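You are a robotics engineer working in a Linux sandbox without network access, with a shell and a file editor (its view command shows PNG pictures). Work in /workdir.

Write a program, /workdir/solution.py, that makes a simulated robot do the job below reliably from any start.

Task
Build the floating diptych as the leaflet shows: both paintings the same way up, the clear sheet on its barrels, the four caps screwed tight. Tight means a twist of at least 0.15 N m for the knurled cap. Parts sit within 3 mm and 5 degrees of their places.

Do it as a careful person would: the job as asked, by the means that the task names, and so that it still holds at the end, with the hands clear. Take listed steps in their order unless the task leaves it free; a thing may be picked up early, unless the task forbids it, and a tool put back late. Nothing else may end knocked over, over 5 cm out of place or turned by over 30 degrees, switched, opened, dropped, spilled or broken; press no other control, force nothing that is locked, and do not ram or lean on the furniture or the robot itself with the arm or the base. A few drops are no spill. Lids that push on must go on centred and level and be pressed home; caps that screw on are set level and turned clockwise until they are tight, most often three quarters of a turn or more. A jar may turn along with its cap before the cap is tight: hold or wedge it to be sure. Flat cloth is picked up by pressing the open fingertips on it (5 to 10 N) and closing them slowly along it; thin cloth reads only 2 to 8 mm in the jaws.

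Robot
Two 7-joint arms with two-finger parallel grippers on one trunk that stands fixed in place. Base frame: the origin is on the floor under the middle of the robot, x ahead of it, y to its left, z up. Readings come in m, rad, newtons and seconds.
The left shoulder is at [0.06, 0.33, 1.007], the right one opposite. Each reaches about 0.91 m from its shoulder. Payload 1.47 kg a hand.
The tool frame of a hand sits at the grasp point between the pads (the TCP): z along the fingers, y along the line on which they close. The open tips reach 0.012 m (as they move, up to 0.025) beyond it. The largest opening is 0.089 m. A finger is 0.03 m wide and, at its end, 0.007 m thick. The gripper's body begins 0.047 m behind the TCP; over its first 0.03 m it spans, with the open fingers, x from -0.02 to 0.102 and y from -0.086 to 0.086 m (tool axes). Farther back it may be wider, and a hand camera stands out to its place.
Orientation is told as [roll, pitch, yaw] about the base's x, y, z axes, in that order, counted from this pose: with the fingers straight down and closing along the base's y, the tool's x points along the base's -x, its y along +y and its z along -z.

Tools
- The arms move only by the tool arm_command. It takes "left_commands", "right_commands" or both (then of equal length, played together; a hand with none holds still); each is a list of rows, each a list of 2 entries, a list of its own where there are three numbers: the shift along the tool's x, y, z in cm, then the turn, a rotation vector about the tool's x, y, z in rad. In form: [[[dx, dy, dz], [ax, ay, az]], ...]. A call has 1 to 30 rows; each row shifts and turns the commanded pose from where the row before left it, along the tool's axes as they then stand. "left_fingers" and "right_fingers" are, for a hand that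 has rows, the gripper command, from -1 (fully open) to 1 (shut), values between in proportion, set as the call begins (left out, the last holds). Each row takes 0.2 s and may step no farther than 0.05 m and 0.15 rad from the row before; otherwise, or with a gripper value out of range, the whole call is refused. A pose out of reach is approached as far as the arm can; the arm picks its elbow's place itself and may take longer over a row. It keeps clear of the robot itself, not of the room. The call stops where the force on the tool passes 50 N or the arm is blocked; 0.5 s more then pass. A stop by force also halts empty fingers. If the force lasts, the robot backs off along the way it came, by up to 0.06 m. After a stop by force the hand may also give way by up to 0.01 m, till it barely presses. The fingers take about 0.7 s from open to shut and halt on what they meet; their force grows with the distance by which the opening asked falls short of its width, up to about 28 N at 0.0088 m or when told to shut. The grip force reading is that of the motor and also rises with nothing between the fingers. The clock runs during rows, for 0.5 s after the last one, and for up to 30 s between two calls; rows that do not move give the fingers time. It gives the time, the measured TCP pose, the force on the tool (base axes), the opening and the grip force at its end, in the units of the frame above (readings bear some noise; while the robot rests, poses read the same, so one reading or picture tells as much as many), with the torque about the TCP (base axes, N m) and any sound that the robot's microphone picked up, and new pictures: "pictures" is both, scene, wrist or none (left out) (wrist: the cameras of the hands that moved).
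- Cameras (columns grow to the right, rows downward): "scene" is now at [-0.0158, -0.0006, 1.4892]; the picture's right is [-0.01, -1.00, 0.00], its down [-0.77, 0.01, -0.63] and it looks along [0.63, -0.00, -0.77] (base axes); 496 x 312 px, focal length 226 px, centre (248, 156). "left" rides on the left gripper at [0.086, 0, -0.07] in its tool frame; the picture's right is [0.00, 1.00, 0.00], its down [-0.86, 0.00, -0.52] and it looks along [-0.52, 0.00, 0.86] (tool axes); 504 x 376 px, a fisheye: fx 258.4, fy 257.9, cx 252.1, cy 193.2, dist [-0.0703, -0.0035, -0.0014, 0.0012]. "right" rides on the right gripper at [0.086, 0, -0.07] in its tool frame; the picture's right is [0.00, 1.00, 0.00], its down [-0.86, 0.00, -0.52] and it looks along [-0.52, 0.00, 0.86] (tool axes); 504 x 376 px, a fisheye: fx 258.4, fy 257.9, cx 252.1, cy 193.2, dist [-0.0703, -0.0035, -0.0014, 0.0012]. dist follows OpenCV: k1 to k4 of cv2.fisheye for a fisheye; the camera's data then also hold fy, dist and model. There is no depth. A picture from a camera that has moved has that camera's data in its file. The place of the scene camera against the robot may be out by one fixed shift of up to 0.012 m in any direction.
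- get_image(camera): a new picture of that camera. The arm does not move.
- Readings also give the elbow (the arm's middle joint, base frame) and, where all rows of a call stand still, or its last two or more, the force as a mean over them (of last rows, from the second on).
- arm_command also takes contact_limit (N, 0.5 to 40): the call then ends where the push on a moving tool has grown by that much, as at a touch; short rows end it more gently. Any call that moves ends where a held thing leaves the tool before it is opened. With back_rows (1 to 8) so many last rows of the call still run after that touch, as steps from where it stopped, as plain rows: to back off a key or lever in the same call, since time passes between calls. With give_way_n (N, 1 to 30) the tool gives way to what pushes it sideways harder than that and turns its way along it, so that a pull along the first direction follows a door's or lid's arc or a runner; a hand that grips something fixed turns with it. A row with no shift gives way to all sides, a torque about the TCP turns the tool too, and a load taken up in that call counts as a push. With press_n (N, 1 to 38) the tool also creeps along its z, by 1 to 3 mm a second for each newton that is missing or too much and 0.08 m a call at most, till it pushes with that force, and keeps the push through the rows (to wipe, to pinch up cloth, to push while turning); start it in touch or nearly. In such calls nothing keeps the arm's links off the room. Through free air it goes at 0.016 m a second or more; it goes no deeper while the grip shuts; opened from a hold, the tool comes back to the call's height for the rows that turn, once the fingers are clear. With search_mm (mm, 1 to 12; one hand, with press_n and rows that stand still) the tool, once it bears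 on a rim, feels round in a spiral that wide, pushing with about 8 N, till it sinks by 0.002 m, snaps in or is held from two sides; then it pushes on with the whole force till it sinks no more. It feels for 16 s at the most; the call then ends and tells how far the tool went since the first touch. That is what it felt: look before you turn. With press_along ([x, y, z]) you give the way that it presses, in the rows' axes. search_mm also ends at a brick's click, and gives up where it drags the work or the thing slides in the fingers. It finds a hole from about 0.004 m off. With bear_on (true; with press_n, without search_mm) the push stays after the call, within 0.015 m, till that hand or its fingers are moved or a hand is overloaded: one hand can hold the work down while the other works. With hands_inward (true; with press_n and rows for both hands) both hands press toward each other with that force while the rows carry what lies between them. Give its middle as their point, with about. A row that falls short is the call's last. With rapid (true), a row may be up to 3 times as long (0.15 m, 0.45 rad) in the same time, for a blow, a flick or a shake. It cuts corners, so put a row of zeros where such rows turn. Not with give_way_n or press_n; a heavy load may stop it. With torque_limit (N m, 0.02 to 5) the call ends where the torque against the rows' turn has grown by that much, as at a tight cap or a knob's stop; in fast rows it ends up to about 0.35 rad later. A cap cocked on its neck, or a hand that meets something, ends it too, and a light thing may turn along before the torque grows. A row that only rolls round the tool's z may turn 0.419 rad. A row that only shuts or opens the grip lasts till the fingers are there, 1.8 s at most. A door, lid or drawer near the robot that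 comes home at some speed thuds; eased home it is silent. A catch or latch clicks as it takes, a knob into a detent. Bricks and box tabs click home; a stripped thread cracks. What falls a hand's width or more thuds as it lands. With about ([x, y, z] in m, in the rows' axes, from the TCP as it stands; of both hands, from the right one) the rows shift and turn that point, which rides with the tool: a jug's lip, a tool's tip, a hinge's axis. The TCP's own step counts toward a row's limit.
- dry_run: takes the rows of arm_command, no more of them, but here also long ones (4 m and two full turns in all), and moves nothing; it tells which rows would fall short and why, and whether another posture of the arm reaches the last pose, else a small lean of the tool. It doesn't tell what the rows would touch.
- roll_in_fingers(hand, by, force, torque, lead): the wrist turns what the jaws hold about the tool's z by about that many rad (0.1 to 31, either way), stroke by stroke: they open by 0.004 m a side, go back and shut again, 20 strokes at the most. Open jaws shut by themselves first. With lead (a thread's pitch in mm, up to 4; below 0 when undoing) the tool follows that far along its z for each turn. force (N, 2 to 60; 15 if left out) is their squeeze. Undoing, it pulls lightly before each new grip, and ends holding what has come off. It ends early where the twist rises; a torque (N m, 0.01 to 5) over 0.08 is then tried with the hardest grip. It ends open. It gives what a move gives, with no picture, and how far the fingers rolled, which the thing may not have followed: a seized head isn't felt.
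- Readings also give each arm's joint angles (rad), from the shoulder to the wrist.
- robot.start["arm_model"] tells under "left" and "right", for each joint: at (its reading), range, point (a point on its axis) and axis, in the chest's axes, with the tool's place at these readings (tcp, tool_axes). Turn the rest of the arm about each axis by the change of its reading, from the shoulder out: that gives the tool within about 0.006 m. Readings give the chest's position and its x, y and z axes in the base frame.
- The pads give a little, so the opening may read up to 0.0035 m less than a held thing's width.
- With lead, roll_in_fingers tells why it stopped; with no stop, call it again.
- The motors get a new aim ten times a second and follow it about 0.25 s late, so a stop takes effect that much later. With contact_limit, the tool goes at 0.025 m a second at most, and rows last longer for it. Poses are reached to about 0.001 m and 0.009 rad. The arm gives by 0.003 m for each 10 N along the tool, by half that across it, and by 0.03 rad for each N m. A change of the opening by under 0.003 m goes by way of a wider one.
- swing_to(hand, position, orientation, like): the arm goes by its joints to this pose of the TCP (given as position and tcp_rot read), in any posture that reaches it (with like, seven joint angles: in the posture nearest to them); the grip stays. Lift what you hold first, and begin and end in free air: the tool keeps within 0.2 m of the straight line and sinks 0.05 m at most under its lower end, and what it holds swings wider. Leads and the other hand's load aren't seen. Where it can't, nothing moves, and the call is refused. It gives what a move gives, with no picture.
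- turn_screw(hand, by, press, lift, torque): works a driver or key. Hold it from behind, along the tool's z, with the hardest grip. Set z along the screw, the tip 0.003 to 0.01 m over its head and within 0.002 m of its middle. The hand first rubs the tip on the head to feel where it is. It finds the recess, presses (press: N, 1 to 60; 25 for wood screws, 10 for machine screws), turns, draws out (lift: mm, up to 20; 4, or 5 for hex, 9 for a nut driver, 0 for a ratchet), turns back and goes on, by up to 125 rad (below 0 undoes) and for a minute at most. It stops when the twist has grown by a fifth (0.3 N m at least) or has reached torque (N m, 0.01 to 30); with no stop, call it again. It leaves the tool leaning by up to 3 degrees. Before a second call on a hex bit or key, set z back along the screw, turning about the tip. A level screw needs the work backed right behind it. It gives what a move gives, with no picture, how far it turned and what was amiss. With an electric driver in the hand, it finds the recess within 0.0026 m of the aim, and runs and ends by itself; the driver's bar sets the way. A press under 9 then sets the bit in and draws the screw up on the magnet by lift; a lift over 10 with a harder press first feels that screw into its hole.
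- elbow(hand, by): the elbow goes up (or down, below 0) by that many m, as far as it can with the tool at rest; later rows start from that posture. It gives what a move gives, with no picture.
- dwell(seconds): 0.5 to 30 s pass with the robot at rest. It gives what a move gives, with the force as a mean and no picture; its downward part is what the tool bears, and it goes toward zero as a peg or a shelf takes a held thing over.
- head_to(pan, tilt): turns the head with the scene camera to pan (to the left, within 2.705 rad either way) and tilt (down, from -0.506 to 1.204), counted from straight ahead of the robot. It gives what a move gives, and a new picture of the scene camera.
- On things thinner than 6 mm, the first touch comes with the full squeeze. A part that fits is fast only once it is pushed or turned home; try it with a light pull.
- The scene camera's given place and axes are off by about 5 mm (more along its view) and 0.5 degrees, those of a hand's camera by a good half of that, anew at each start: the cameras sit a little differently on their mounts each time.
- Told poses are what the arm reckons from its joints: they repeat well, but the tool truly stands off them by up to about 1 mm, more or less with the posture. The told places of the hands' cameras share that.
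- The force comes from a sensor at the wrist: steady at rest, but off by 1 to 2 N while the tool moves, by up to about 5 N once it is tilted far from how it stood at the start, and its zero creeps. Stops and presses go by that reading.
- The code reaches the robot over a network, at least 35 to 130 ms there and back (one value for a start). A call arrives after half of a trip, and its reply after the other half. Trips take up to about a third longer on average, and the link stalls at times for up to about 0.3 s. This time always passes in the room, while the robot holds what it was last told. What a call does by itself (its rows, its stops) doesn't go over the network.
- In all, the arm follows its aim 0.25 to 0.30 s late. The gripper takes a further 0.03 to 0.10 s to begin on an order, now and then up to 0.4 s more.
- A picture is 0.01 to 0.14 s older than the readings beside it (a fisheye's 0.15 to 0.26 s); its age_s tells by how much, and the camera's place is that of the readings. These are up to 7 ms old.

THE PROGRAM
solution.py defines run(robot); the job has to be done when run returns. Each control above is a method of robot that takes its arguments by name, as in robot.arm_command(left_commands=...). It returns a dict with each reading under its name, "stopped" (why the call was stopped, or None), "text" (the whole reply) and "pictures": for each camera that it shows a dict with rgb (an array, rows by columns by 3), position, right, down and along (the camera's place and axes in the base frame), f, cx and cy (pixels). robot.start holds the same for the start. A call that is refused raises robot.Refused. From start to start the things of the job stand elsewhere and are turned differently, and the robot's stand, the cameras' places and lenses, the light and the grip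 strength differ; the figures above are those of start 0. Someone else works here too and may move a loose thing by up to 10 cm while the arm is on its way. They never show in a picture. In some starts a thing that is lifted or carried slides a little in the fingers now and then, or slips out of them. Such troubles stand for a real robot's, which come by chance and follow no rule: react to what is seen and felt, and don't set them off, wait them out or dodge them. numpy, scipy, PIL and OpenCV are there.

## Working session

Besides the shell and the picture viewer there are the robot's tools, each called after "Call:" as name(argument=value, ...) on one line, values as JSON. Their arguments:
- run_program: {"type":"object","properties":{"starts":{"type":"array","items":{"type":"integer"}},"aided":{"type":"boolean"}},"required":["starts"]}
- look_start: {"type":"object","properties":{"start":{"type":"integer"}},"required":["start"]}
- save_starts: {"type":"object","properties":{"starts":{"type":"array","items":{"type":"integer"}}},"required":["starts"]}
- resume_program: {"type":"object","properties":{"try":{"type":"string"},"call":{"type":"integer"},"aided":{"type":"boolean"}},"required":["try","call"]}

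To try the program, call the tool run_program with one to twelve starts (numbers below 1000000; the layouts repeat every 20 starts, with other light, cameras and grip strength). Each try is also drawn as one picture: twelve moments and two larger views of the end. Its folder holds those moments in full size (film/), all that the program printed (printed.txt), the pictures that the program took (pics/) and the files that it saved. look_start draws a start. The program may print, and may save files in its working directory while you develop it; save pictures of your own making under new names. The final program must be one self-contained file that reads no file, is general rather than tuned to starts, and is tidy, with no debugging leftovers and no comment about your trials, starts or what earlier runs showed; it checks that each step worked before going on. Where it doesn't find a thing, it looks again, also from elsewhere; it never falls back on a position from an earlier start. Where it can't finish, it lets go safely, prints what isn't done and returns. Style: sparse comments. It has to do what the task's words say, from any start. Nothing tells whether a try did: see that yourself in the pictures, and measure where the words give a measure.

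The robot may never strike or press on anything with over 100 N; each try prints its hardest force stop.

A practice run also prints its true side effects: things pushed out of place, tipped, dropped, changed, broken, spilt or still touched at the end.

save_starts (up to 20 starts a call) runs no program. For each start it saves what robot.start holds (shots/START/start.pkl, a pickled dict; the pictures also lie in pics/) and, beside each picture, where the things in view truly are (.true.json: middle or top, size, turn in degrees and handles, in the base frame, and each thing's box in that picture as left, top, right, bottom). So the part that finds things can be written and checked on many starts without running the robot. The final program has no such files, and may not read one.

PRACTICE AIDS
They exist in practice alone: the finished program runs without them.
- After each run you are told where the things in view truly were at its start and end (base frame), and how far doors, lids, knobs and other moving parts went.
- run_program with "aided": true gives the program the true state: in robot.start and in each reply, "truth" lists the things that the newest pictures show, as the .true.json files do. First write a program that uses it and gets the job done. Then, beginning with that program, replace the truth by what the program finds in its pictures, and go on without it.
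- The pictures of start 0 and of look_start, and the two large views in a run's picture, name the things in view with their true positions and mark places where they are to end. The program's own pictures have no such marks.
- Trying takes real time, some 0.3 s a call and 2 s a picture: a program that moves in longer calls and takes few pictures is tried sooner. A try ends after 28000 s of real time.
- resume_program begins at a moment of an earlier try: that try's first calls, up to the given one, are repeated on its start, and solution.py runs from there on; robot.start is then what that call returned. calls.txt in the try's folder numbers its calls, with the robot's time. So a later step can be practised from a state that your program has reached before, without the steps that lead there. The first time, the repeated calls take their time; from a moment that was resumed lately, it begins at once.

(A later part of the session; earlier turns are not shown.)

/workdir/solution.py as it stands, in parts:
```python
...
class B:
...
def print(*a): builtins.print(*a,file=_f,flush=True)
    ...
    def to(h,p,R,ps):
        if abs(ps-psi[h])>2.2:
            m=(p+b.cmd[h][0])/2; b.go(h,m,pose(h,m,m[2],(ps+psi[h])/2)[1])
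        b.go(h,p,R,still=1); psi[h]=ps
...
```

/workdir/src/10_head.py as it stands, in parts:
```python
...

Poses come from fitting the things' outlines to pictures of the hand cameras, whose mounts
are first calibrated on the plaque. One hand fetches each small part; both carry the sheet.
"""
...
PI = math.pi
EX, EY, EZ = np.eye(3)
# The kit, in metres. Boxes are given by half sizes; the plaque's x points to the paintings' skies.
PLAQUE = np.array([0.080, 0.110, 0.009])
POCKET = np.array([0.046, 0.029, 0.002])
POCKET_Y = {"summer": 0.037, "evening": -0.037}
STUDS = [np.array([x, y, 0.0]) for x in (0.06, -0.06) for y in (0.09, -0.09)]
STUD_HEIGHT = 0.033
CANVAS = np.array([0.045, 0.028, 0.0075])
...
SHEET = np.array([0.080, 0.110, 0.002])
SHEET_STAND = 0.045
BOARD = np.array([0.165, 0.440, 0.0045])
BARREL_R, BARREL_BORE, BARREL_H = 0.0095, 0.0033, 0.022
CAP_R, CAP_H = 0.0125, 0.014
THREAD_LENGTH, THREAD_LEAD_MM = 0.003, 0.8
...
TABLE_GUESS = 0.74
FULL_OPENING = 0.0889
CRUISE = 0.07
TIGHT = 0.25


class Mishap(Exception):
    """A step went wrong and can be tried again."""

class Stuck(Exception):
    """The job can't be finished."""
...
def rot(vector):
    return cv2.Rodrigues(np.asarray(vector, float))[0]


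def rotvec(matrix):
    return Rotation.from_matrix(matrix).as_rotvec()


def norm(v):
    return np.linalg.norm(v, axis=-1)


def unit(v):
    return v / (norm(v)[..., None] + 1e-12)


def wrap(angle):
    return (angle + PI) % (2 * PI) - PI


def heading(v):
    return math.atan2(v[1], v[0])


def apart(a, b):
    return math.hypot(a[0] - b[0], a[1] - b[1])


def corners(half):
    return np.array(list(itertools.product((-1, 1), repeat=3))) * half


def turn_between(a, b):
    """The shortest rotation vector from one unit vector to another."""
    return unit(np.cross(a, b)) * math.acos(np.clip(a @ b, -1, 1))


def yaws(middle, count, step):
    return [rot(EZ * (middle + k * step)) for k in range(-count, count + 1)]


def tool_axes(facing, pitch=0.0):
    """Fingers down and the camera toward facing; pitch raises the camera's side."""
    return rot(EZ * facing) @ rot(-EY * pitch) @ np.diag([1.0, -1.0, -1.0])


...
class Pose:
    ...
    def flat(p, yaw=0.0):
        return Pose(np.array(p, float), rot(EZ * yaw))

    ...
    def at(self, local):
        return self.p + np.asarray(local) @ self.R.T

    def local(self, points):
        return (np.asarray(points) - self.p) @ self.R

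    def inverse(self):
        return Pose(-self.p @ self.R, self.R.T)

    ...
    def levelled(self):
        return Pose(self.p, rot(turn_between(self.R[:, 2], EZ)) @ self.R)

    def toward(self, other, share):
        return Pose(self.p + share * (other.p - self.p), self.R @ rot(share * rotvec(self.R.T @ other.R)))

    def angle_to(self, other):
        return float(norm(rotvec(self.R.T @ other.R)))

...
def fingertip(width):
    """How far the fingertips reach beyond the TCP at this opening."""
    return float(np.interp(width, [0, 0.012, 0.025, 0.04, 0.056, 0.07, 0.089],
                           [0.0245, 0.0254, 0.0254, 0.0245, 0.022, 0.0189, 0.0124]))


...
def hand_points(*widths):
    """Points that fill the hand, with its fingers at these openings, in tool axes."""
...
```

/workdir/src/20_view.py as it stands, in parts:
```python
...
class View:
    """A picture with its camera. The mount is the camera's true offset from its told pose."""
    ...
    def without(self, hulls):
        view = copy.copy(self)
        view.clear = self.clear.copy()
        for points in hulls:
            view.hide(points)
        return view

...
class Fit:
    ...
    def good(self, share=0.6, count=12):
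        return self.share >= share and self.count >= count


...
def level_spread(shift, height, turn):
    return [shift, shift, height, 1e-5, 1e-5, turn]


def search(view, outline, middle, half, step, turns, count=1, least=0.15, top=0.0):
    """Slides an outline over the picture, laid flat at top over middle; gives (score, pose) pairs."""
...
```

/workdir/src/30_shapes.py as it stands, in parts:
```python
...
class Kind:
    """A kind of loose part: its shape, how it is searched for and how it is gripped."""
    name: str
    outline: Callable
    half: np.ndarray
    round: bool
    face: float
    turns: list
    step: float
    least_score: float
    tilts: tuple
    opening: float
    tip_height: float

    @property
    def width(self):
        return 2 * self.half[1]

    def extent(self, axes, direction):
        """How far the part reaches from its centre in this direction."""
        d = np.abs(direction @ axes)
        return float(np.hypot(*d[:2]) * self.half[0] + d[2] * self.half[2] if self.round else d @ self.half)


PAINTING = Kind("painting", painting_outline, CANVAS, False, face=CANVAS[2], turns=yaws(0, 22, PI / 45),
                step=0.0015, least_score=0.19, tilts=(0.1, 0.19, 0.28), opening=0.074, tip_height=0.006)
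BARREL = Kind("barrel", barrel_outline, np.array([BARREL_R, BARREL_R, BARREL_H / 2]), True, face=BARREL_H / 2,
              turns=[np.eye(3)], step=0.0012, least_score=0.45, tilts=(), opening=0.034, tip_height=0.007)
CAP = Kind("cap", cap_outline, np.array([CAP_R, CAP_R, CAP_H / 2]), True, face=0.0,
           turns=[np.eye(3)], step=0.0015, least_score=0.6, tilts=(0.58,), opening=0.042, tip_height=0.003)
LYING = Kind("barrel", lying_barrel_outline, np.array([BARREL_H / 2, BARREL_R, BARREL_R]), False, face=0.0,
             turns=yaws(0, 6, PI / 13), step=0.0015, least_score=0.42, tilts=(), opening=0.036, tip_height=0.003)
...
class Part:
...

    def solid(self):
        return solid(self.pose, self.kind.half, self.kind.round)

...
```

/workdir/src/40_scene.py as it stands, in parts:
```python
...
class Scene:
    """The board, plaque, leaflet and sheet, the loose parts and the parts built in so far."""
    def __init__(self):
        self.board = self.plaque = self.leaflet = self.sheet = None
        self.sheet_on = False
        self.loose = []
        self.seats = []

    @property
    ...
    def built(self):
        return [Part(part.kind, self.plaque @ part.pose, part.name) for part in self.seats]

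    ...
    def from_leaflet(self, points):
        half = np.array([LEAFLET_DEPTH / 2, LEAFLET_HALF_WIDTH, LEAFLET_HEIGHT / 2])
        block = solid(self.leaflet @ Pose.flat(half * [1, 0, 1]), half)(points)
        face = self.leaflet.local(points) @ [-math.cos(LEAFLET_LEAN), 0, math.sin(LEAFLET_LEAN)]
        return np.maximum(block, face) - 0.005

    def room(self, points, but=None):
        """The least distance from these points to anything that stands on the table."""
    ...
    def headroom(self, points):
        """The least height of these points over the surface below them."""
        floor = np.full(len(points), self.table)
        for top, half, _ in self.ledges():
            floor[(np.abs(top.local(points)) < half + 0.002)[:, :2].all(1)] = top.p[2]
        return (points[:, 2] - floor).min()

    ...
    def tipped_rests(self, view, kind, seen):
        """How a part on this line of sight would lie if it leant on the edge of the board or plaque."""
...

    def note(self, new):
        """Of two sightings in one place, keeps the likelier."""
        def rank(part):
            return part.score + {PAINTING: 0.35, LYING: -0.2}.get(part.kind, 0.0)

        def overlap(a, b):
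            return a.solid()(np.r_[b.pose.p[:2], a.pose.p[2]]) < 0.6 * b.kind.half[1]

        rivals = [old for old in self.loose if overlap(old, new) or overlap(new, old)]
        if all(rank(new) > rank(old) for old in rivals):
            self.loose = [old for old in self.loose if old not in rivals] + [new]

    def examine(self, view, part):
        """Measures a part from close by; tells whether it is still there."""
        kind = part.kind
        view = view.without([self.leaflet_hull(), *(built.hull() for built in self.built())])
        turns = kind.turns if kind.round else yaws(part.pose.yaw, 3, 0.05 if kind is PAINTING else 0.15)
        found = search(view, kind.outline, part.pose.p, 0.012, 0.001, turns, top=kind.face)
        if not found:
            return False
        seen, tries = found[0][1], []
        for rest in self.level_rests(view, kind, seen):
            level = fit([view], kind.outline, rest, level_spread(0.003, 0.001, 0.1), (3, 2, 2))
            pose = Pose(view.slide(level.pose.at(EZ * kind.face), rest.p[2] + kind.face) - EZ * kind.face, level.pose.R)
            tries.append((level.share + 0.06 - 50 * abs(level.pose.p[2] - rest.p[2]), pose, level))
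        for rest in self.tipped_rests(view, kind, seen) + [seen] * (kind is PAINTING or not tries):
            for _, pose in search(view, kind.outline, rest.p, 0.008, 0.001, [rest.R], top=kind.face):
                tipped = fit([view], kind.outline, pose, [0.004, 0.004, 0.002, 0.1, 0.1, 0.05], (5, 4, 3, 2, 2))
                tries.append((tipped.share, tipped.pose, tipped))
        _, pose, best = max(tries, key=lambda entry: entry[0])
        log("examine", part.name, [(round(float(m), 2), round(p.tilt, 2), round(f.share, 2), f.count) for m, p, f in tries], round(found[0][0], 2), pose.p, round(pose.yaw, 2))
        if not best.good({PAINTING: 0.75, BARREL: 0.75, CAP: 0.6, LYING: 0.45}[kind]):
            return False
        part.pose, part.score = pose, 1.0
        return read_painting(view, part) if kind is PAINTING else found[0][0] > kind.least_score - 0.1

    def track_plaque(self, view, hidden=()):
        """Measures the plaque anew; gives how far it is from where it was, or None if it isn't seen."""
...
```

```bash
cd /workdir && python - <<'EOF'
s=open('src/40_scene.py').read()
s=s.replace('''        self.loose = []
        self.seats = []
''','''        self.sightings = []
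        self.seats = []

    @property
    def loose(self):
        """The likeliest sightings, as many of each name as are still to be built in."""
        ranked = sorted(self.sightings, key=Part.rank, reverse=True)
        return [part for name, count in KIT.items() for part in
                [p for p in ranked if p.name == name][:count - sum(seat.name == name for seat in self.seats)]]
''')
a=s.index('    def note(self, new):'); b=s.index('    def examine(')
s=s[:a]+'''    def note(self, new):
        """Of two sightings in one place, keeps the likelier."""
        def covers(a, b):
            doubtful = a.kind is PAINTING and b.kind is not PAINTING and a.score < 0.1
            return not doubtful and a.solid()(np.r_[b.pose.p[:2], a.pose.p[2]]) < 0.008

        rivals = [old for old in self.sightings if covers(old, new) or covers(new, old)]
        if all(new.rank() > old.rank() for old in rivals):
            self.sightings = [old for old in self.sightings if old not in rivals] + [new]

    def forget(self, part):
        self.sightings = [other for other in self.sightings if other is not part]

'''+s[b:]
s=s.replace('''        for rest in self.tipped_rests(view, kind, seen) + [seen] * (kind is PAINTING or not tries):''','''        rests = self.tipped_rests(view, kind, seen)
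        for rest in rests + [seen] * (kind is PAINTING or not (rests or tries)):''')
s=s.replace('''        _, pose, best = max(tries''','''        if not tries:
            return False
        _, pose, best = max(tries''')
open('src/40_scene.py','w').write(s)
s=open('src/30_shapes.py').read()
s=s.replace('''    def solid(self):''','''    def rank(self):
        return self.score + {PAINTING: 0.35, LYING: -0.2}.get(self.kind, 0.0)

    def solid(self):''')
open('src/30_shapes.py','w').write(s)
s=open('src/10_head.py').read()
s=s.replace('PLAQUE = np','KIT = {"summer": 1, "evening": 1, "barrel": 4, "cap": 4}\nPLAQUE = np',1).replace('SHEET_STAND = 0.045\n','')
open('src/10_head.py','w').write(s)
EOF
cat > src/50_arm.py <<'EOF'


# ---------------------------------------------------------------- the arms

WRIST_LENGTH, WRIST_OFFSET, ARM_SPAN = 0.247, 0.076, 0.636
TWIST_LIMIT = 2.7
ROW_SHIFT, ROW_TURN, ROWS = 0.045, 0.14, 30


def divide(between, start, goal, shift=ROW_SHIFT):
    """Poses from between(share) that lie no more than a row apart."""
    count = max(1, math.ceil(max(norm(goal.p - start.p) / shift, start.angle_to(goal) / ROW_TURN)))
    while True:
        poses = [between(k / count) for k in range(1, count)] + [goal]
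        if all(a.angle_to(b) < ROW_TURN * 1.05 for a, b in zip([start] + poses, poses)):
            return poses
        count += 1 + count // 8


def play(paths, opening=None, rest=0, **options):
    """Moves the arms along their paths together; gives why they stopped short, if they did."""
    arms = list(paths)
    length = max(map(len, paths.values())) + rest
    for first in range(0, length, ROWS):
        orders, starts = {}, {arm: arm.aim for arm in arms}
        for arm, path in paths.items():
            poses = (path + path[-1:] * length)[first:min(first + ROWS, length)]
            orders[arm.side + "_commands"] = arm.rows(poses)
            arm.aim = poses[-1]
            if opening is not None:
                orders[arm.side + "_fingers"] = 1 - 2 * opening / FULL_OPENING
        reply = arms[0].robot.arm_command(**orders, **options)
        for arm in arms:
            arm.read(reply)
        log("   move", [(arm.side[0], arm.pose.p, (arm.pose.p - arm.aim.p) * 1000, round(arm.pose.angle_to(arm.aim) * 1000), arm.force, arm.width) for arm in arms], options or "", reply["clock"], (reply["stopped"] or "")[:90])
        for arm in arms:
            if reply["stopped"] and "as much as was asked" in reply["stopped"]:
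                way = unit(arm.aim.p - starts[arm].p)
                arm.aim = arm.aim.moved(way * ((arm.pose.p - arm.aim.p) @ way))
            elif reply["stopped"] or norm(arm.pose.p - arm.aim.p) > 0.003 or arm.pose.angle_to(arm.aim) > 0.025:
                arm.aim = arm.pose
        if reply["stopped"]:
            return reply["stopped"]
    return None


def move(goals, shift=ROW_SHIFT, **options):
    """Straight moves of one hand or of both in step."""
    count = max(len(divide(functools.partial(arm.aim.toward, goal), arm.aim, goal, shift)) for arm, goal in goals.items())
    return play({arm: [arm.aim.toward(goal, (k + 1) / count) for k in range(count)] for arm, goal in goals.items()}, **options)


class Arm:
    def __init__(self, robot, side, scene):
        self.robot, self.side, self.scene = robot, side, scene
        self.sign = 1 if side == "left" else -1
        self.shoulder = np.add(robot.start["chest position"], robot.start["arm_model"][side]["point"][1])
        self.home = Pose(self.shoulder + [0.24, self.sign * 0.2, 0.02], tool_axes(0.0))
        self.mount = np.zeros(6)
        self.load = np.zeros((0, 3))
        self.read(robot.start)
        self.aim = self.pose

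    def read(self, reply):
        axes = Rotation.from_euler("xyz", reply[self.side + "_tcp_rot"]).as_matrix() @ tool_axes(PI)
        self.pose = Pose(np.array(reply[self.side + "_position"], float), axes)
        self.width = reply[self.side + "_width"]
        self.force = np.array(reply[self.side + "_force"], float)

    def rows(self, poses):
        steps = [a.inverse() @ b for a, b in zip([self.aim] + poses, poses)]
        return [[(step.p * 100).tolist(), rotvec(step.R).tolist()] for step in steps]

    def look(self):
        reply = self.robot.get_image(camera=self.side)
        log.picture(self, reply)
        return View(reply["pictures"][self.side], self.mount, self.pose, self.width)

    def move(self, goal, **options):
        return move({self: goal}, **options)

    def set_fingers(self, opening):
        return play({self: [self.aim]}, opening, rest=3)

    def swing_home(self):
        """Brings the arm into the posture that all later moves keep: elbow up, camera outward."""
        like = [-self.sign * self.azimuth(self.home), -0.3, 0, 2.1, 0, 1.3, 0]
        orientation = Rotation.from_matrix(self.home.R @ tool_axes(PI).T).as_euler("xyz")
        self.read(self.robot.swing_to(hand=self.side, position=self.home.p.tolist(), orientation=orientation.tolist(), like=like))
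        self.aim = self.home if norm(self.pose.p - self.home.p) < 0.003 else self.pose

    def azimuth(self, pose):
        return heading(pose.p - WRIST_LENGTH * pose.R[:, 2] - self.shoulder)

    def posture(self, pose):
        """The tool's lean from straight down, and its twist from facing away from the shoulder."""
        lean = turn_between(-EZ, pose.R[:, 2])
        return lean, wrap(heading(rot(-lean) @ pose.R[:, 0]) - self.azimuth(pose))

    def posed(self, p, lean, twist):
        azimuth = self.azimuth(Pose(p, rot(lean) @ tool_axes(0.0)))
        return Pose(p, rot(lean) @ tool_axes(azimuth + twist))

    def wrist_joint(self, pose):
        outward = self.posed(pose.p, self.posture(pose)[0], 0.0).R[:, 0]
        return pose.p - WRIST_LENGTH * pose.R[:, 2] - WRIST_OFFSET * outward

    def reaches(self, pose, slack=0.0):
        wrist = pose.p - WRIST_LENGTH * pose.R[:, 2]
        return (norm(self.wrist_joint(pose) - self.shoulder) < ARM_SPAN + slack
                and apart(wrist, self.shoulder) > 0.16 - 2 * slack
                and abs(self.posture(pose)[1]) < TWIST_LIMIT + 20 * slack)

    def leaning(self, pose, about):
        """The pose, turned about a point by the least lean that brings it within reach."""
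        axis = np.cross(unit((pose.p - self.shoulder) * [1, 1, 0]), EZ)
        for angle in sorted(np.arange(-0.4, 0.9, 0.08), key=abs):
            leant = Pose(about + rot(axis * angle) @ (pose.p - about), rot(axis * angle) @ pose.R)
            if self.reaches(leant):
                return leant
        raise Mishap("a viewpoint is out of reach")

    def points(self, pose, *widths):
        joint = self.wrist_joint(pose) + 0.055 * np.r_[np.eye(3), -np.eye(3), unit(corners(1))]
        return np.r_[pose.at(np.r_[hand_points(*(round(w, 3) for w in widths or [self.width])), self.load]), joint]

    def raised(self, pose, *widths):
        """The pose straight above at which hand and load pass over everything but the leaflet."""
        return pose.moved(EZ * max(0.0, self.scene.cruise - self.points(pose, *widths)[:, 2].min()))

    def arc(self, start, goal):
        (lean_a, twist_a), (lean_b, twist_b) = self.posture(start), self.posture(goal)
        return divide(lambda s: self.posed(start.p + s * (goal.p - start.p), lean_a + s * (lean_b - lean_a),
                                           twist_a + s * (twist_b - twist_a)), start, goal)

    def route(self, goal, widths):
        """A way at cruising height to the goal, with detours if the leaflet or the shoulder is in between."""
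        start = self.raised(self.aim, *widths)

        def gap(pose):
            return self.scene.from_leaflet(self.points(pose, *widths)).min()

        needed = min(0.02, gap(start) - 0.002, gap(goal) - 0.002)
        aside = [np.zeros(3)] + [self.scene.leaflet.R @ way * length for length in (0.07, 0.15) for way in
                                 (-EX, self.sign * EY, unit(self.sign * EY - EX), EX)]
        for first, last in sorted(itertools.product(aside, aside), key=lambda pair: norm(np.array(pair)).sum()):
            stops = [self.aim, start, start.moved(first), goal.moved(last), goal]
            path = [self.raised(pose, *widths) if leg else pose for leg, (a, b) in enumerate(zip(stops, stops[1:]))
                    if norm(a.p - b.p) + a.angle_to(b) > 1e-6 for pose in self.arc(a, b)]
            if all(self.reaches(pose, 0.01) and gap(pose) >= min(needed, gap(self.aim)) for pose in path):
                return path or [goal]
        raise Mishap("there is no clear way for the hand")

    def travel(self, goal, opening=None):
        """Goes over the table to the goal, or to cruising height above it, and comes to rest."""
        widths = (self.width, opening or self.width)
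        goal = self.raised(goal, *widths)
        path = self.route(goal, widths)
        path = [pose for a, b in zip([self.aim] + path, path) for pose in divide(functools.partial(a.toward, b), a, b, 0.049)]
        stopped = play({self: path}, opening, rest=2)
        if stopped or norm(self.pose.p - goal.p) > 0.008 or self.pose.angle_to(goal) > 0.06:
            raise Mishap(stopped or "the hand fell short")

    def settle(self, goal, **options):
        """Moves to the goal and takes out what the arm falls short by."""
        stopped = self.move(goal, shift=0.015, **options)
        if not stopped and apart(self.pose.p, goal.p) > 0.0004:
            stopped = self.move(self.aim.moved((goal.p - self.pose.p) * [1, 1, 0]))
        return stopped

    def lower(self, depth, force=4.0, **options):
        """Goes straight down by depth at most; tells whether it touched."""
        stopped = self.move(self.aim.moved(-EZ * depth), shift=0.005, contact_limit=force, **options)
        if stopped and "as much as was asked" not in stopped:
            raise Mishap(stopped)
        return bool(stopped)

    def feel_for_hole(self, width_mm, force):
        down = (-EZ @ self.aim.R).tolist()
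        reply = self.robot.arm_command(**{self.side + "_commands": self.rows([self.aim] * 2)},
                                       press_n=force, search_mm=width_mm, press_along=down)
        self.read(reply)
        log("   search", (self.pose.p - self.aim.p) * 1000, self.force, reply["clock"], log.extra(reply))
        self.aim = Pose(self.pose.p, self.aim.R)

    def let_go(self, opening):
        self.set_fingers(min(opening, FULL_OPENING))
        self.load = np.zeros((0, 3))
        self.move(self.raised(self.aim), rest=2)
EOF
cat > src/60_job.py <<'EOF'


# ---------------------------------------------------------------- the job

@dataclass
class Hold:
    """A part in a hand; grip is the part's pose in the tool's frame."""
    arm: Arm
    part: Part
    grip: Pose

    def tool_for(self, pose):
        return pose @ self.grip.inverse()


@dataclass
class Plan:
    cost: float
    arm: Arm
    tool: Pose
    direct: bool


def crowding(gap, wanted=0.012):
    return 60 * max(0.0, wanted - gap) + 4 * (gap < 0.003)


def is_ready(part):
    """Whether the part can go to its seat as it lies, or must first be stood level."""
    return part.kind is PAINTING or part.kind.round and part.pose.tilt < 0.07


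def grips(part):
    """Tool poses that take the part by its sides, each with a cost."""
    kind, frame, shifts = part.kind, part.pose, (0.0,)
    if kind is LYING:
        shifts = (0.004, 0.009, -0.009, 0.0)
    elif not is_ready(part):
        frame = Pose.flat(part.pose.p, heading(part.pose.R[:, 2]))
    facings = np.arange(24) * PI / 12 if kind.round and is_ready(part) else (0.0, PI)
    for facing, pitch, shift, lift in itertools.product(
            facings, (0.0, 0.15, -0.15, 0.3, -0.3, 0.45, 0.6, 0.75), shifts, (0.0, 0.003, 0.006, 0.009)):
        axes = tool_axes(facing, pitch)
        anchor = np.array([np.clip(-0.025 * pitch, -0.007, 0.007), 0, fingertip(kind.width)])
        height = kind.tip_height + lift - kind.half[2] + (0.015 - abs(anchor[0])) * abs(math.sin(pitch))
        if height < kind.half[2] - 0.004 if kind is not LYING else height < -0.002:
            tool = frame @ Pose(EZ * height + shift * tool_axes(facing)[:, 0] - axes @ anchor, axes)
            upend = 1.5 * (pitch + 0.3) + 3 * (shift < 0.003) + 20 * abs(shift - 0.004)
            yield (upend if kind is LYING else 2.5 * pitch ** 2) + 120 * lift, tool


class Job:
    def __init__(self, robot):
        self.robot = robot
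        self.scene = Scene()
        self.left, self.right = Arm(robot, "left", self.scene), Arm(robot, "right", self.scene)
        self.hold = None
        self.surveys = 0
        self.tight = 0
        self.random = np.random.default_rng(0)

    def attempt(self, what, step, *arguments, tries=4):
        for _ in range(tries):
            try:
                log("==", what)
                return step(*arguments)
            except (Mishap, self.robot.Refused) as mishap:
                log("MISHAP", what, mishap)
                reason = mishap
                self.free_hands()
        raise Stuck(f"{what}: {reason}")

    def use(self, arm):
        """Takes the other hand out of the way."""
        other = self.left if arm is self.right else self.right
        if norm(other.aim.p - other.home.p) > 0.02:
            other.travel(other.home)
        return arm

    def free_hands(self):
        """Sets down what a hand still holds, and lifts the hands."""
        hold = self.hold
        if hold and abs(hold.arm.width - hold.part.kind.width) < 0.008:
            try:
                self.put_aside()
            except (Mishap, self.robot.Refused):
                hold.arm.move(hold.arm.aim.moved(-EZ * 0.09), contact_limit=4)
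        if self.hold:
            self.hold = None
            self.scene.sightings = []
            hold.arm.let_go(hold.part.kind.opening)
        for arm in (self.left, self.right):
            arm.load = np.zeros((0, 3))
            if self.scene.board is not None and norm(arm.raised(arm.aim).p - arm.aim.p) > 0.002:
                arm.move(arm.raised(arm.aim))

    # -------- getting bearings

    def overview(self):
        """Finds the large things roughly with the head camera."""
        scene = self.scene
        for pan, tilt in ((0.0, 0.9), (0.25, 0.8), (-0.25, 1.0), (0.0, 0.7)):
            view = View(self.robot.head_to(pan=pan, tilt=tilt)["pictures"]["scene"])
            middle = np.array([0.55, 0.0, TABLE_GUESS + 2 * (BOARD[2] + PLAQUE[2])])
            plaque = search(view, empty_plaque_outline, middle, (0.3, 0.45), 0.004, yaws(0, 6, 0.08), least=0.5)
            if not plaque:
                continue
            scene.plaque = fit([view], empty_plaque_outline, plaque[0][1], level_spread(0.01, 1e-5, 0.1), (3, 2)).pose
            base = scene.plaque.p - EZ * 2 * PLAQUE[2]
            board = search(view, board_outline, base, 0.15, 0.005, yaws(0, 10, 0.02), least=0.3)
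            leaflet = search(view, functools.partial(leaflet_outline, share=0.3), base + [0.22, 0, -2 * BOARD[2]],
                             (0.17, 0.3), 0.005, yaws(0, 9, 0.05), least=0.45)
            sheets = search(view.without([scene.plaque.at(corners(PLAQUE + 0.01))]), sheet_outline, base + EZ * 0.047,
                            (0.15, 0.45), 0.004, yaws(0, 5, 0.08), count=3, least=0.08)
            log("overview", plaque[0][0], [s for s, _ in board], [s for s, _ in leaflet], [(round(s, 2), p.p) for s, p in sheets])
            if board and leaflet and sheets:
                scene.board = board[0][1]
                scene.leaflet = fit([view], leaflet_outline, leaflet[0][1], level_spread(0.01, 1e-5, 0.05), (4, 3, 2)).pose
                return [scene.plaque.inverse() @ pose for _, pose in sheets]
        raise Stuck("the plaque, the board, the leaflet or the sheet is not to be seen")

    def view_of(self, arm, target, facing, height, pitch=0.0, opening=FULL_OPENING):
        """A picture with the target in its middle and the fingertips about height over it."""
        axes = tool_axes(facing, pitch)
        pose = arm.leaning(Pose(target + axes @ [0.5 * height - 0.02, 0, -height], axes), target)
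        for _ in range(15):
            if self.scene.from_leaflet(arm.points(pose, opening)).min() > 0.03:
                break
            pose = pose.moved(-self.scene.leaflet.R[:, 0] * 0.015)
        self.use(arm).travel(pose, opening)
        return arm.look()

    def calibrate(self, arm):
        """Fits the camera's mount and the plaque's pose to pictures from several sides."""
        scene, views = self.scene, []
        outward = heading(scene.plaque.p - arm.shoulder)
        for twist, height, pitch, aside in ((0, 0.14, 0, 0), (-1.9, 0.11, 0, 0), (0, 0.11, 0, -0.07),
                                            (0, 0.11, 0.55, 0), (0, 0.11, 0, 0.07), (1.9, 0.11, 0, 0)):
            views.append(self.view_of(arm, scene.plaque.at(EY * aside), outward - arm.sign * twist, height, pitch))
            if len(views) == 1:
                found = search(views[0], empty_plaque_outline, scene.plaque.p, 0.13, 0.002, yaws(scene.plaque.yaw, 10, 0.04), least=0.3)
                if not found:
                    self.overview()
                    raise Mishap("the plaque is not where it was seen")
                shift = found[0][1].p - scene.plaque.p
                scene.plaque = found[0][1]
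                if norm(shift) < 0.035:
                    scene.board, scene.leaflet = scene.board.moved(shift), scene.leaflet.moved(shift)
        spread = [0.01, 0.01, 0.02, 0.002, 0.002, 0.05]
        found = fit(views, plaque_outline, scene.plaque, spread, (12, 8, 4, 2, 2), mount=arm.mount, blur=1e-3)
        log("calibrate", arm.side, found.pose.p, rotvec(found.pose.R) * 1000, round(found.share, 2), found.mount * 1000)
        if not found.good(0.6, 200):
            raise Mishap("the pictures of the plaque disagree")
        rise = EZ * (found.pose.p[2] - scene.plaque.p[2])
        scene.board, scene.leaflet = scene.board.moved(rise), scene.leaflet.moved(rise)
        arm.mount, scene.plaque = found.mount, found.pose.levelled()
        return views

    def find_sheet(self, guesses):
        scene = self.scene
        for guess in guesses:
            arm = self.left if scene.plaque.local(guess.p)[1] > -0.1 else self.right
            for _ in range(2):
                view = self.view_of(arm, guess.p, guess.yaw, 0.115)
                view = view.without([scene.plaque.at(corners(PLAQUE + 0.003) - EZ * PLAQUE[2])])
                for _, pose in search(view, sheet_outline, guess.p, 0.13, 0.002, yaws(guess.yaw, 10, 0.04), least=0.25):
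                    found = fit([view], sheet_outline, pose, level_spread(0.005, 0.003, 0.05), (5, 3, 2))
                    log("sheet", found.pose.p, round(found.pose.yaw, 3), round(found.share, 2), found.count)
                    if found.good(0.65, 50) and apart(pose.p, guess.p) < 0.03:
                        scene.sheet = found.pose
                        return
                    guess = pose
        raise Mishap("the clear sheet is not to be seen")

    def survey(self):
        """Looks over the table for loose parts; later rounds look from other sides and farther."""
        scene, later = self.scene, self.surveys > 0
        self.surveys += 1
        spots = [(self.right, -0.06, 0.03), (self.right, -0.08, -0.19), (self.right, -0.07, -0.43),
                 (self.right, 0.14, -0.45), (self.right, 0.12, -0.27)]
        if self.surveys % 3 == 0:
            spots += [(self.left, 0.04, 0.13), (self.left, -0.08, 0.33)]
        views = []
        for arm, x, y in spots:
            spot = scene.board.at([x, y, 0]) + later * self.random.normal(0, 0.025, 3) * [1, 1, 0]
            facing = scene.board.yaw + arm.sign * (PI / 2 if self.surveys % 2 else 0.5)
            views.append((spot, self.view_of(arm, spot, facing, 0.22, -0.25)))
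        if not later:
            pictures = [view for _, view in views]
            board = fit(pictures, board_outline, scene.board, level_spread(0.02, 1e-5, 0.03), (16, 8, 4, 2))
            leaflet = fit(pictures, leaflet_outline, scene.leaflet, level_spread(0.01, 1e-5, 0.04), (12, 6, 3, 2))
            log("board", board.pose.p, round(board.pose.yaw, 3), round(board.share, 2), "leaflet", leaflet.pose.p, round(leaflet.pose.yaw, 3), round(leaflet.share, 2), leaflet.pose.p - scene.leaflet.p)
            scene.board = board.pose if board.good(0.4) else scene.board
            scene.leaflet = leaflet.pose if leaflet.good(0.4) else scene.leaflet
        scene.sightings = []
        for spot, view in views:
            scene.spot(view, (PAINTING, BARREL, CAP, LYING), spot, 0.22, on_plaque=later)
        log("survey", [(p.name + "L" * (p.kind is LYING), p.pose.p, round(p.score, 2)) for p in scene.loose], len(scene.sightings))

    def get_bearings(self):
        for arm in (self.left, self.right):
            arm.swing_home()
        sheets = self.overview()
        self.attempt("calibrating the left camera", self.calibrate, self.left)
        self.attempt("finding the sheet", self.find_sheet, [self.scene.plaque @ pose for pose in sheets], tries=2)
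        self.attempt("calibrating the right camera", self.calibrate, self.right)

    def refind_plaque(self, arm):
        for twist, height in ((0.0, 0.16), (-1.2 * arm.sign, 0.22)):
            view = self.view_of(arm, self.scene.plaque.p, heading(self.scene.plaque.p - arm.shoulder) + twist, height,
                                opening=None if self.hold else FULL_OPENING)
            if self.scene.track_plaque(view, self.load_hulls(arm)) is not None:
                return
        raise Mishap("the plaque is not to be seen")

    def load_hulls(self, arm):
        hulls = [arm.pose.at(arm.load)] if len(arm.load) else []
        if self.scene.sheet_on:
            sheet = self.scene.plaque.moved(EZ * (BARREL_H + SHEET[2]))
            hulls += [sheet.at(n * d + t * along + corners(0.0065 * np.abs(t) + 0.0015 * np.abs(n) + 0.003 * EZ))
                      for n, d, t, length in sides(SHEET) for along in np.arange(-length, length + 0.01, 0.01)]
        return hulls

    # -------- picking up

    def seat_tool(self, hold, seat):
        """The best tool pose that puts the held part on its seat, with its cost."""
        arm, kind, options = hold.arm, hold.part.kind, []
        for yaw in np.arange(24) * PI / 12 if kind.round else [0.0]:
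            tool = hold.tool_for(self.scene.plaque @ seat @ Pose.flat([0, 0, 0], yaw))
            if arm.reaches(tool) and arm.reaches(tool.moved(EZ * 0.055)):
                options.append((0.15 * arm.posture(tool)[1] ** 2, tool))
        best = (math.inf, None)
        for cost, tool in sorted(options, key=lambda option: option[0]):
            if cost < best[0]:
                gap = self.scene.room(tool.at(hand_points(round(kind.width + 0.008, 3))), but=hold.part)
                best = min(best, (cost + 100 * max(0.0, 0.003 - gap) + 10 * (gap < -0.003), tool), key=lambda option: option[0])
        return best

    def plan_pick(self, part, seat, near=None):
        """The cheapest grip that is clear of everything; near is a tool pose to keep close to."""
        scene, kind, best = self.scene, part.kind, Plan(math.inf, None, None, False)
        seat_costs = {}
        for arm in (self.right, self.left):
            options = []
            for cost, tool in grips(part):
                turn = 0.3 * tool.angle_to(near) if near else self.random.uniform(0, 0.05)
                if apart(tool.p, arm.shoulder) < 0.9:
                    options.append((cost + turn + 0.03 * arm.posture(tool)[1] ** 2 + 0.8 * (arm is self.left), tool))
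            for cost, tool in sorted(options, key=lambda option: option[0]):
                if cost >= best.cost:
                    break
                if not (arm.reaches(tool) and arm.reaches(tool.moved(EZ * 0.07))):
                    continue
                points = arm.points(tool, kind.opening, kind.width)
                if scene.headroom(points) < 0.002:
                    continue
                leaflet = scene.from_leaflet(np.r_[points, points + EZ * 0.07]).min()
                cost += crowding(scene.room(points, but=part)) + crowding(leaflet, 0.03) + 10 * (leaflet < 0)
                direct = is_ready(part)
                if direct and cost < best.cost:
                    grip = tool.inverse() @ part.pose
                    key = (arm, *np.round(np.r_[grip.p, grip.R[:, 0 if kind is PAINTING else 2]], 3))
                    if key not in seat_costs:
                        seat_costs[key] = self.seat_tool(Hold(arm, part, grip), seat)[0]
                    direct = seat_costs[key] < 3
                    cost += min(seat_costs[key], 3)
                if cost < best.cost:
                    best = Plan(cost, arm, tool, direct)
        return best

    def choose(self, name, seat):
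        for _ in range(4):
            parts = [part for part in self.scene.loose if part.name == name]
            if len(parts) == KIT[name] - sum(other.name == name for other in self.scene.seats) or parts and self.surveys:
                plans = [(self.plan_pick(part, seat), part) for part in parts]
                plan, part = min(plans, key=lambda pair: pair[0].cost + 3 * (not is_ready(pair[1])) - 4 * min(pair[1].rank(), 0.2))
                if plan.cost < 12:
                    return part, plan
            self.survey()
        raise Mishap(f"no {name} is to be seen that a hand can get at")

    def approach(self, name, seat):
        """Goes over a part and looks at it until the grip planned on it holds still."""
        scene = self.scene
        part, plan = self.choose(name, seat)
        for _ in range(8):
            log("plan", part.name, part.pose.p, plan.arm.side, round(plan.cost, 2), plan.direct, "lean/twist", plan.arm.posture(plan.tool))
            arm = self.use(plan.arm)
            arm.travel(arm.raised(plan.tool, part.kind.width), part.kind.opening)
            view = arm.look()
            if not scene.examine(view, part) or part.name != name:
                if part.name == name:
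                    scene.forget(part)
                scene.spot(view, [kind for kind in (PAINTING, BARREL, CAP, LYING) if kind.name == part.kind.name], part.pose.p, 0.13)
                part, plan = self.choose(name, seat)
                continue
            scene.spot(view, (PAINTING, BARREL, CAP), part.pose.p, 0.08)
            before, plan = plan, self.plan_pick(part, seat, plan.tool)
            if plan.cost >= 12:
                raise Mishap(f"no hand can get at the {name}")
            if plan.arm is arm and apart(plan.tool.p, before.tool.p) < 0.015 and plan.tool.angle_to(before.tool) < 0.3:
                return part, plan
        raise Mishap(f"the {name} can't be made out")

    def pick(self, part, plan):
        arm, kind = plan.arm, part.kind
        arm.settle(plan.tool.moved(EZ * 0.028))
        if arm.lower(arm.pose.p[2] - plan.tool.p[2], force=5) and arm.pose.p[2] > plan.tool.p[2] + 0.002:
            raise Mishap("the fingers met something on the way down")
        arm.set_fingers(kind.width - 0.008)
        if abs(arm.width - kind.width) > 0.0035:
            arm.let_go(kind.opening)
            raise Mishap(f"the fingers missed the {part.name}")
        grip = plan.tool.inverse() @ part.pose
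        grip.p += (plan.tool.p[2] - arm.pose.p[2]) * EZ @ plan.tool.R
        grip.p[1] = 0.0
        self.hold = Hold(arm, part, grip)
        arm.load = grip.at(corners(kind.half))
        if is_ready(part):
            self.measure_grip(arm.look(), resting=True)
        if arm.move(arm.raised(arm.aim)):
            raise Mishap(f"the {part.name} slipped out")

    def measure_grip(self, view, resting=False):
        """Sees how the part sits in the fingers; gives how far it has slid or turned there."""
        hold, kind = self.hold, self.hold.part.kind
        arm = hold.arm
        if abs(arm.width - kind.width) > 0.0035:
            raise Mishap(f"the {hold.part.name} is no longer held as it was")
        before = arm.pose @ hold.grip
        across = arm.pose.R[:, 1]
        axes = np.stack([unit(np.cross(across, EZ)), across, np.cross(unit(np.cross(across, EZ)), across)], 1)
        steady = [0.002, 0.0004, 1e-5, 1e-5, 1e-5, 1e-5] if kind.round else [0.002, 0.0004, 1e-5, 0.003, 0.003, 0.01]
        found = fit([view], kind.outline, before, steady, (4, 3, 2), axes)
        slid = norm(found.pose.p - before.p)
        log("grip", "rest" if resting else "air", (found.pose.p - before.p) @ axes * 1000, round(found.share, 2), found.count)
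        if not found.good(0.7, 9) or slid > (0.003 if resting else 0.001):
            for _, start in search(view, kind.outline, before.p, 0.02, 0.001, [before.R], top=kind.face):
                found = fit([view], kind.outline, start, [0.005, 0.001, 0.005, 0.01, 0.15, 0.01], (8, 5, 3, 2, 2), axes)
            slid = max(norm(found.pose.p - before.p), 0.03 * found.pose.angle_to(before))
            log("grip SLID", (found.pose.p - before.p) @ axes * 1000, rotvec(found.pose.R @ before.R.T) @ axes, round(found.share, 2), found.count)
            if not found.good(0.55, 9):
                raise Mishap(f"the {hold.part.name} can't be made out in the fingers")
        hold.grip = arm.pose.inverse() @ found.pose
        arm.load = hold.grip.at(corners(kind.half))
        return slid

    def put_aside(self):
        """Sets the held part down on a free spot; a barrel that lay on its side is stood up."""
        scene, hold = self.scene, self.hold
        arm, part, kind = hold.arm, hold.part, hold.part.kind
        pitch = math.asin(arm.aim.R[2, 0])
        offset = (hold.grip.p - EZ * fingertip(kind.width)) @ tool_axes(0.0, pitch)[0]
        upend = kind is LYING and pitch < 0.05 and offset < -0.0015
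        options = []
        for x, y, twist in itertools.product(np.arange(-0.12, 0.3, 0.03), np.arange(-0.56, 0.15, 0.035),
                                             (0.0,) if upend else (0.0, 1.0, -1.0, 1.7, -1.7)):
            spot = scene.board.at([x, y, 0])
            margin = kind.half[0] + 0.02
            if len({scene.height(spot + nudge) for nudge in corners(margin)}) > 1 or scene.height(spot) > scene.board.p[2] + 0.001:
                continue
            outward = heading(spot - arm.shoulder)
            axes = tool_axes(outward + twist, 1.05 if upend else pitch)
            pose = Pose(spot, axes @ hold.grip.R)
            if kind is PAINTING:
                pose = pose.levelled()
            pose.p[2] = scene.height(spot) + kind.extent(pose.R, EZ)
            askew = 0.0 if kind.round or upend else max(0.0, abs(wrap(pose.yaw - outward)) - 1.8) * (kind is PAINTING)
            options.append((3 * apart(spot, scene.plaque.p) + 0.1 * abs(twist) + 2 * askew
                            + 12 * max(0.0, (0.56 if upend else 0.38) - apart(spot, arm.shoulder)), pose))
        for _, pose in sorted(options, key=lambda option: option[0]):
            tool = hold.tool_for(pose)
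            if scene.room(pose.at(corners(kind.half)), but=part) > 0.04 and arm.reaches(tool) and arm.reaches(tool.moved(EZ * 0.07)):
                points = arm.points(tool, kind.opening)
                if scene.room(points, but=part) > 0.015 and scene.headroom(points) > -0.003:
                    break
        else:
            raise Mishap("there is no free spot on the table")
        log("aside", part.name, pose.p, upend, arm.posture(tool))
        arm.travel(tool)
        arm.move(tool.moved(EZ * 0.025))
        arm.lower(0.034, force=3)
        pose = arm.pose @ hold.grip
        part.kind = BARREL if upend else kind
        part.pose = Pose.flat([*pose.p[:2], scene.height(pose.p) + part.kind.half[2]], 0.0 if part.kind.round else pose.yaw)
        self.hold = None
        arm.let_go(kind.opening)

    # -------- building in

    def hover(self, seat):
        """Brings the held part over its seat, and measures both from there."""
        hold, scene = self.hold, self.scene
        for _ in range(4):
            tool = self.seat_tool(hold, seat)[1]
            if tool is None:
                raise Mishap("the seat is out of reach with this grip")
            hold.arm.travel(tool)
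            view = hold.arm.look()
            slid = self.measure_grip(view)
            moved = scene.track_plaque(view, self.load_hulls(hold.arm))
            if moved is None:
                self.refind_plaque(hold.arm)
            elif max(moved, slid) < 0.004:
                target = scene.plaque @ seat
                if hold.part.kind.round:
                    target = Pose(target.p, (hold.arm.aim @ hold.grip).levelled().R)
                return hold.tool_for(target)
        raise Mishap("the seat keeps shifting")

    def insert(self, seat):
        """Lowers the held part into its pocket or onto its stud, feeling for the way in if it is held up."""
        arm, kind = self.hold.arm, self.hold.part.kind
        entry = {PAINTING: 2 * POCKET[2], BARREL: STUD_HEIGHT, CAP: 0.005}[kind]
        tool = self.hover(seat)

        def short():
            return arm.pose.p[2] - tool.p[2]

        arm.settle(tool.moved(EZ * (entry + 0.005)))
        arm.lower(short() + 0.004)
        log("insert", round(short() * 1000, 1), (arm.pose.p - tool.p) * 1000)
        if short() > max(entry - 0.005, entry / 2):
            arm.feel_for_hole(3, 5)
            log("searched", round(short() * 1000, 1), (arm.pose.p - tool.p) * 1000)
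        if short() > max(entry - 0.005, entry / 2):
            arm.move(arm.raised(arm.aim))
            raise Mishap(f"the {self.hold.part.name} won't go in")
        if kind is BARREL and short() > 0.002:
            arm.lower(short() + 0.001, force=7, give_way_n=2)
        self.hold.part.pose = self.scene.plaque @ seat
        self.hold = None
        arm.let_go(kind.width + 0.008)

    def is_seated(self, arm, part, seat):
        scene, kind = self.scene, part.kind
        view = arm.look()
        scene.track_plaque(view, self.load_hulls(arm))
        place = scene.plaque @ seat
        outline = (lambda eye: kind.outline(eye)[:1]) if kind is BARREL else kind.outline
        spread = [0.003, 0.003, 0.001, 0.05, 0.05, 0.05] if kind is PAINTING else level_spread(0.002, 1e-5, 1e-5)
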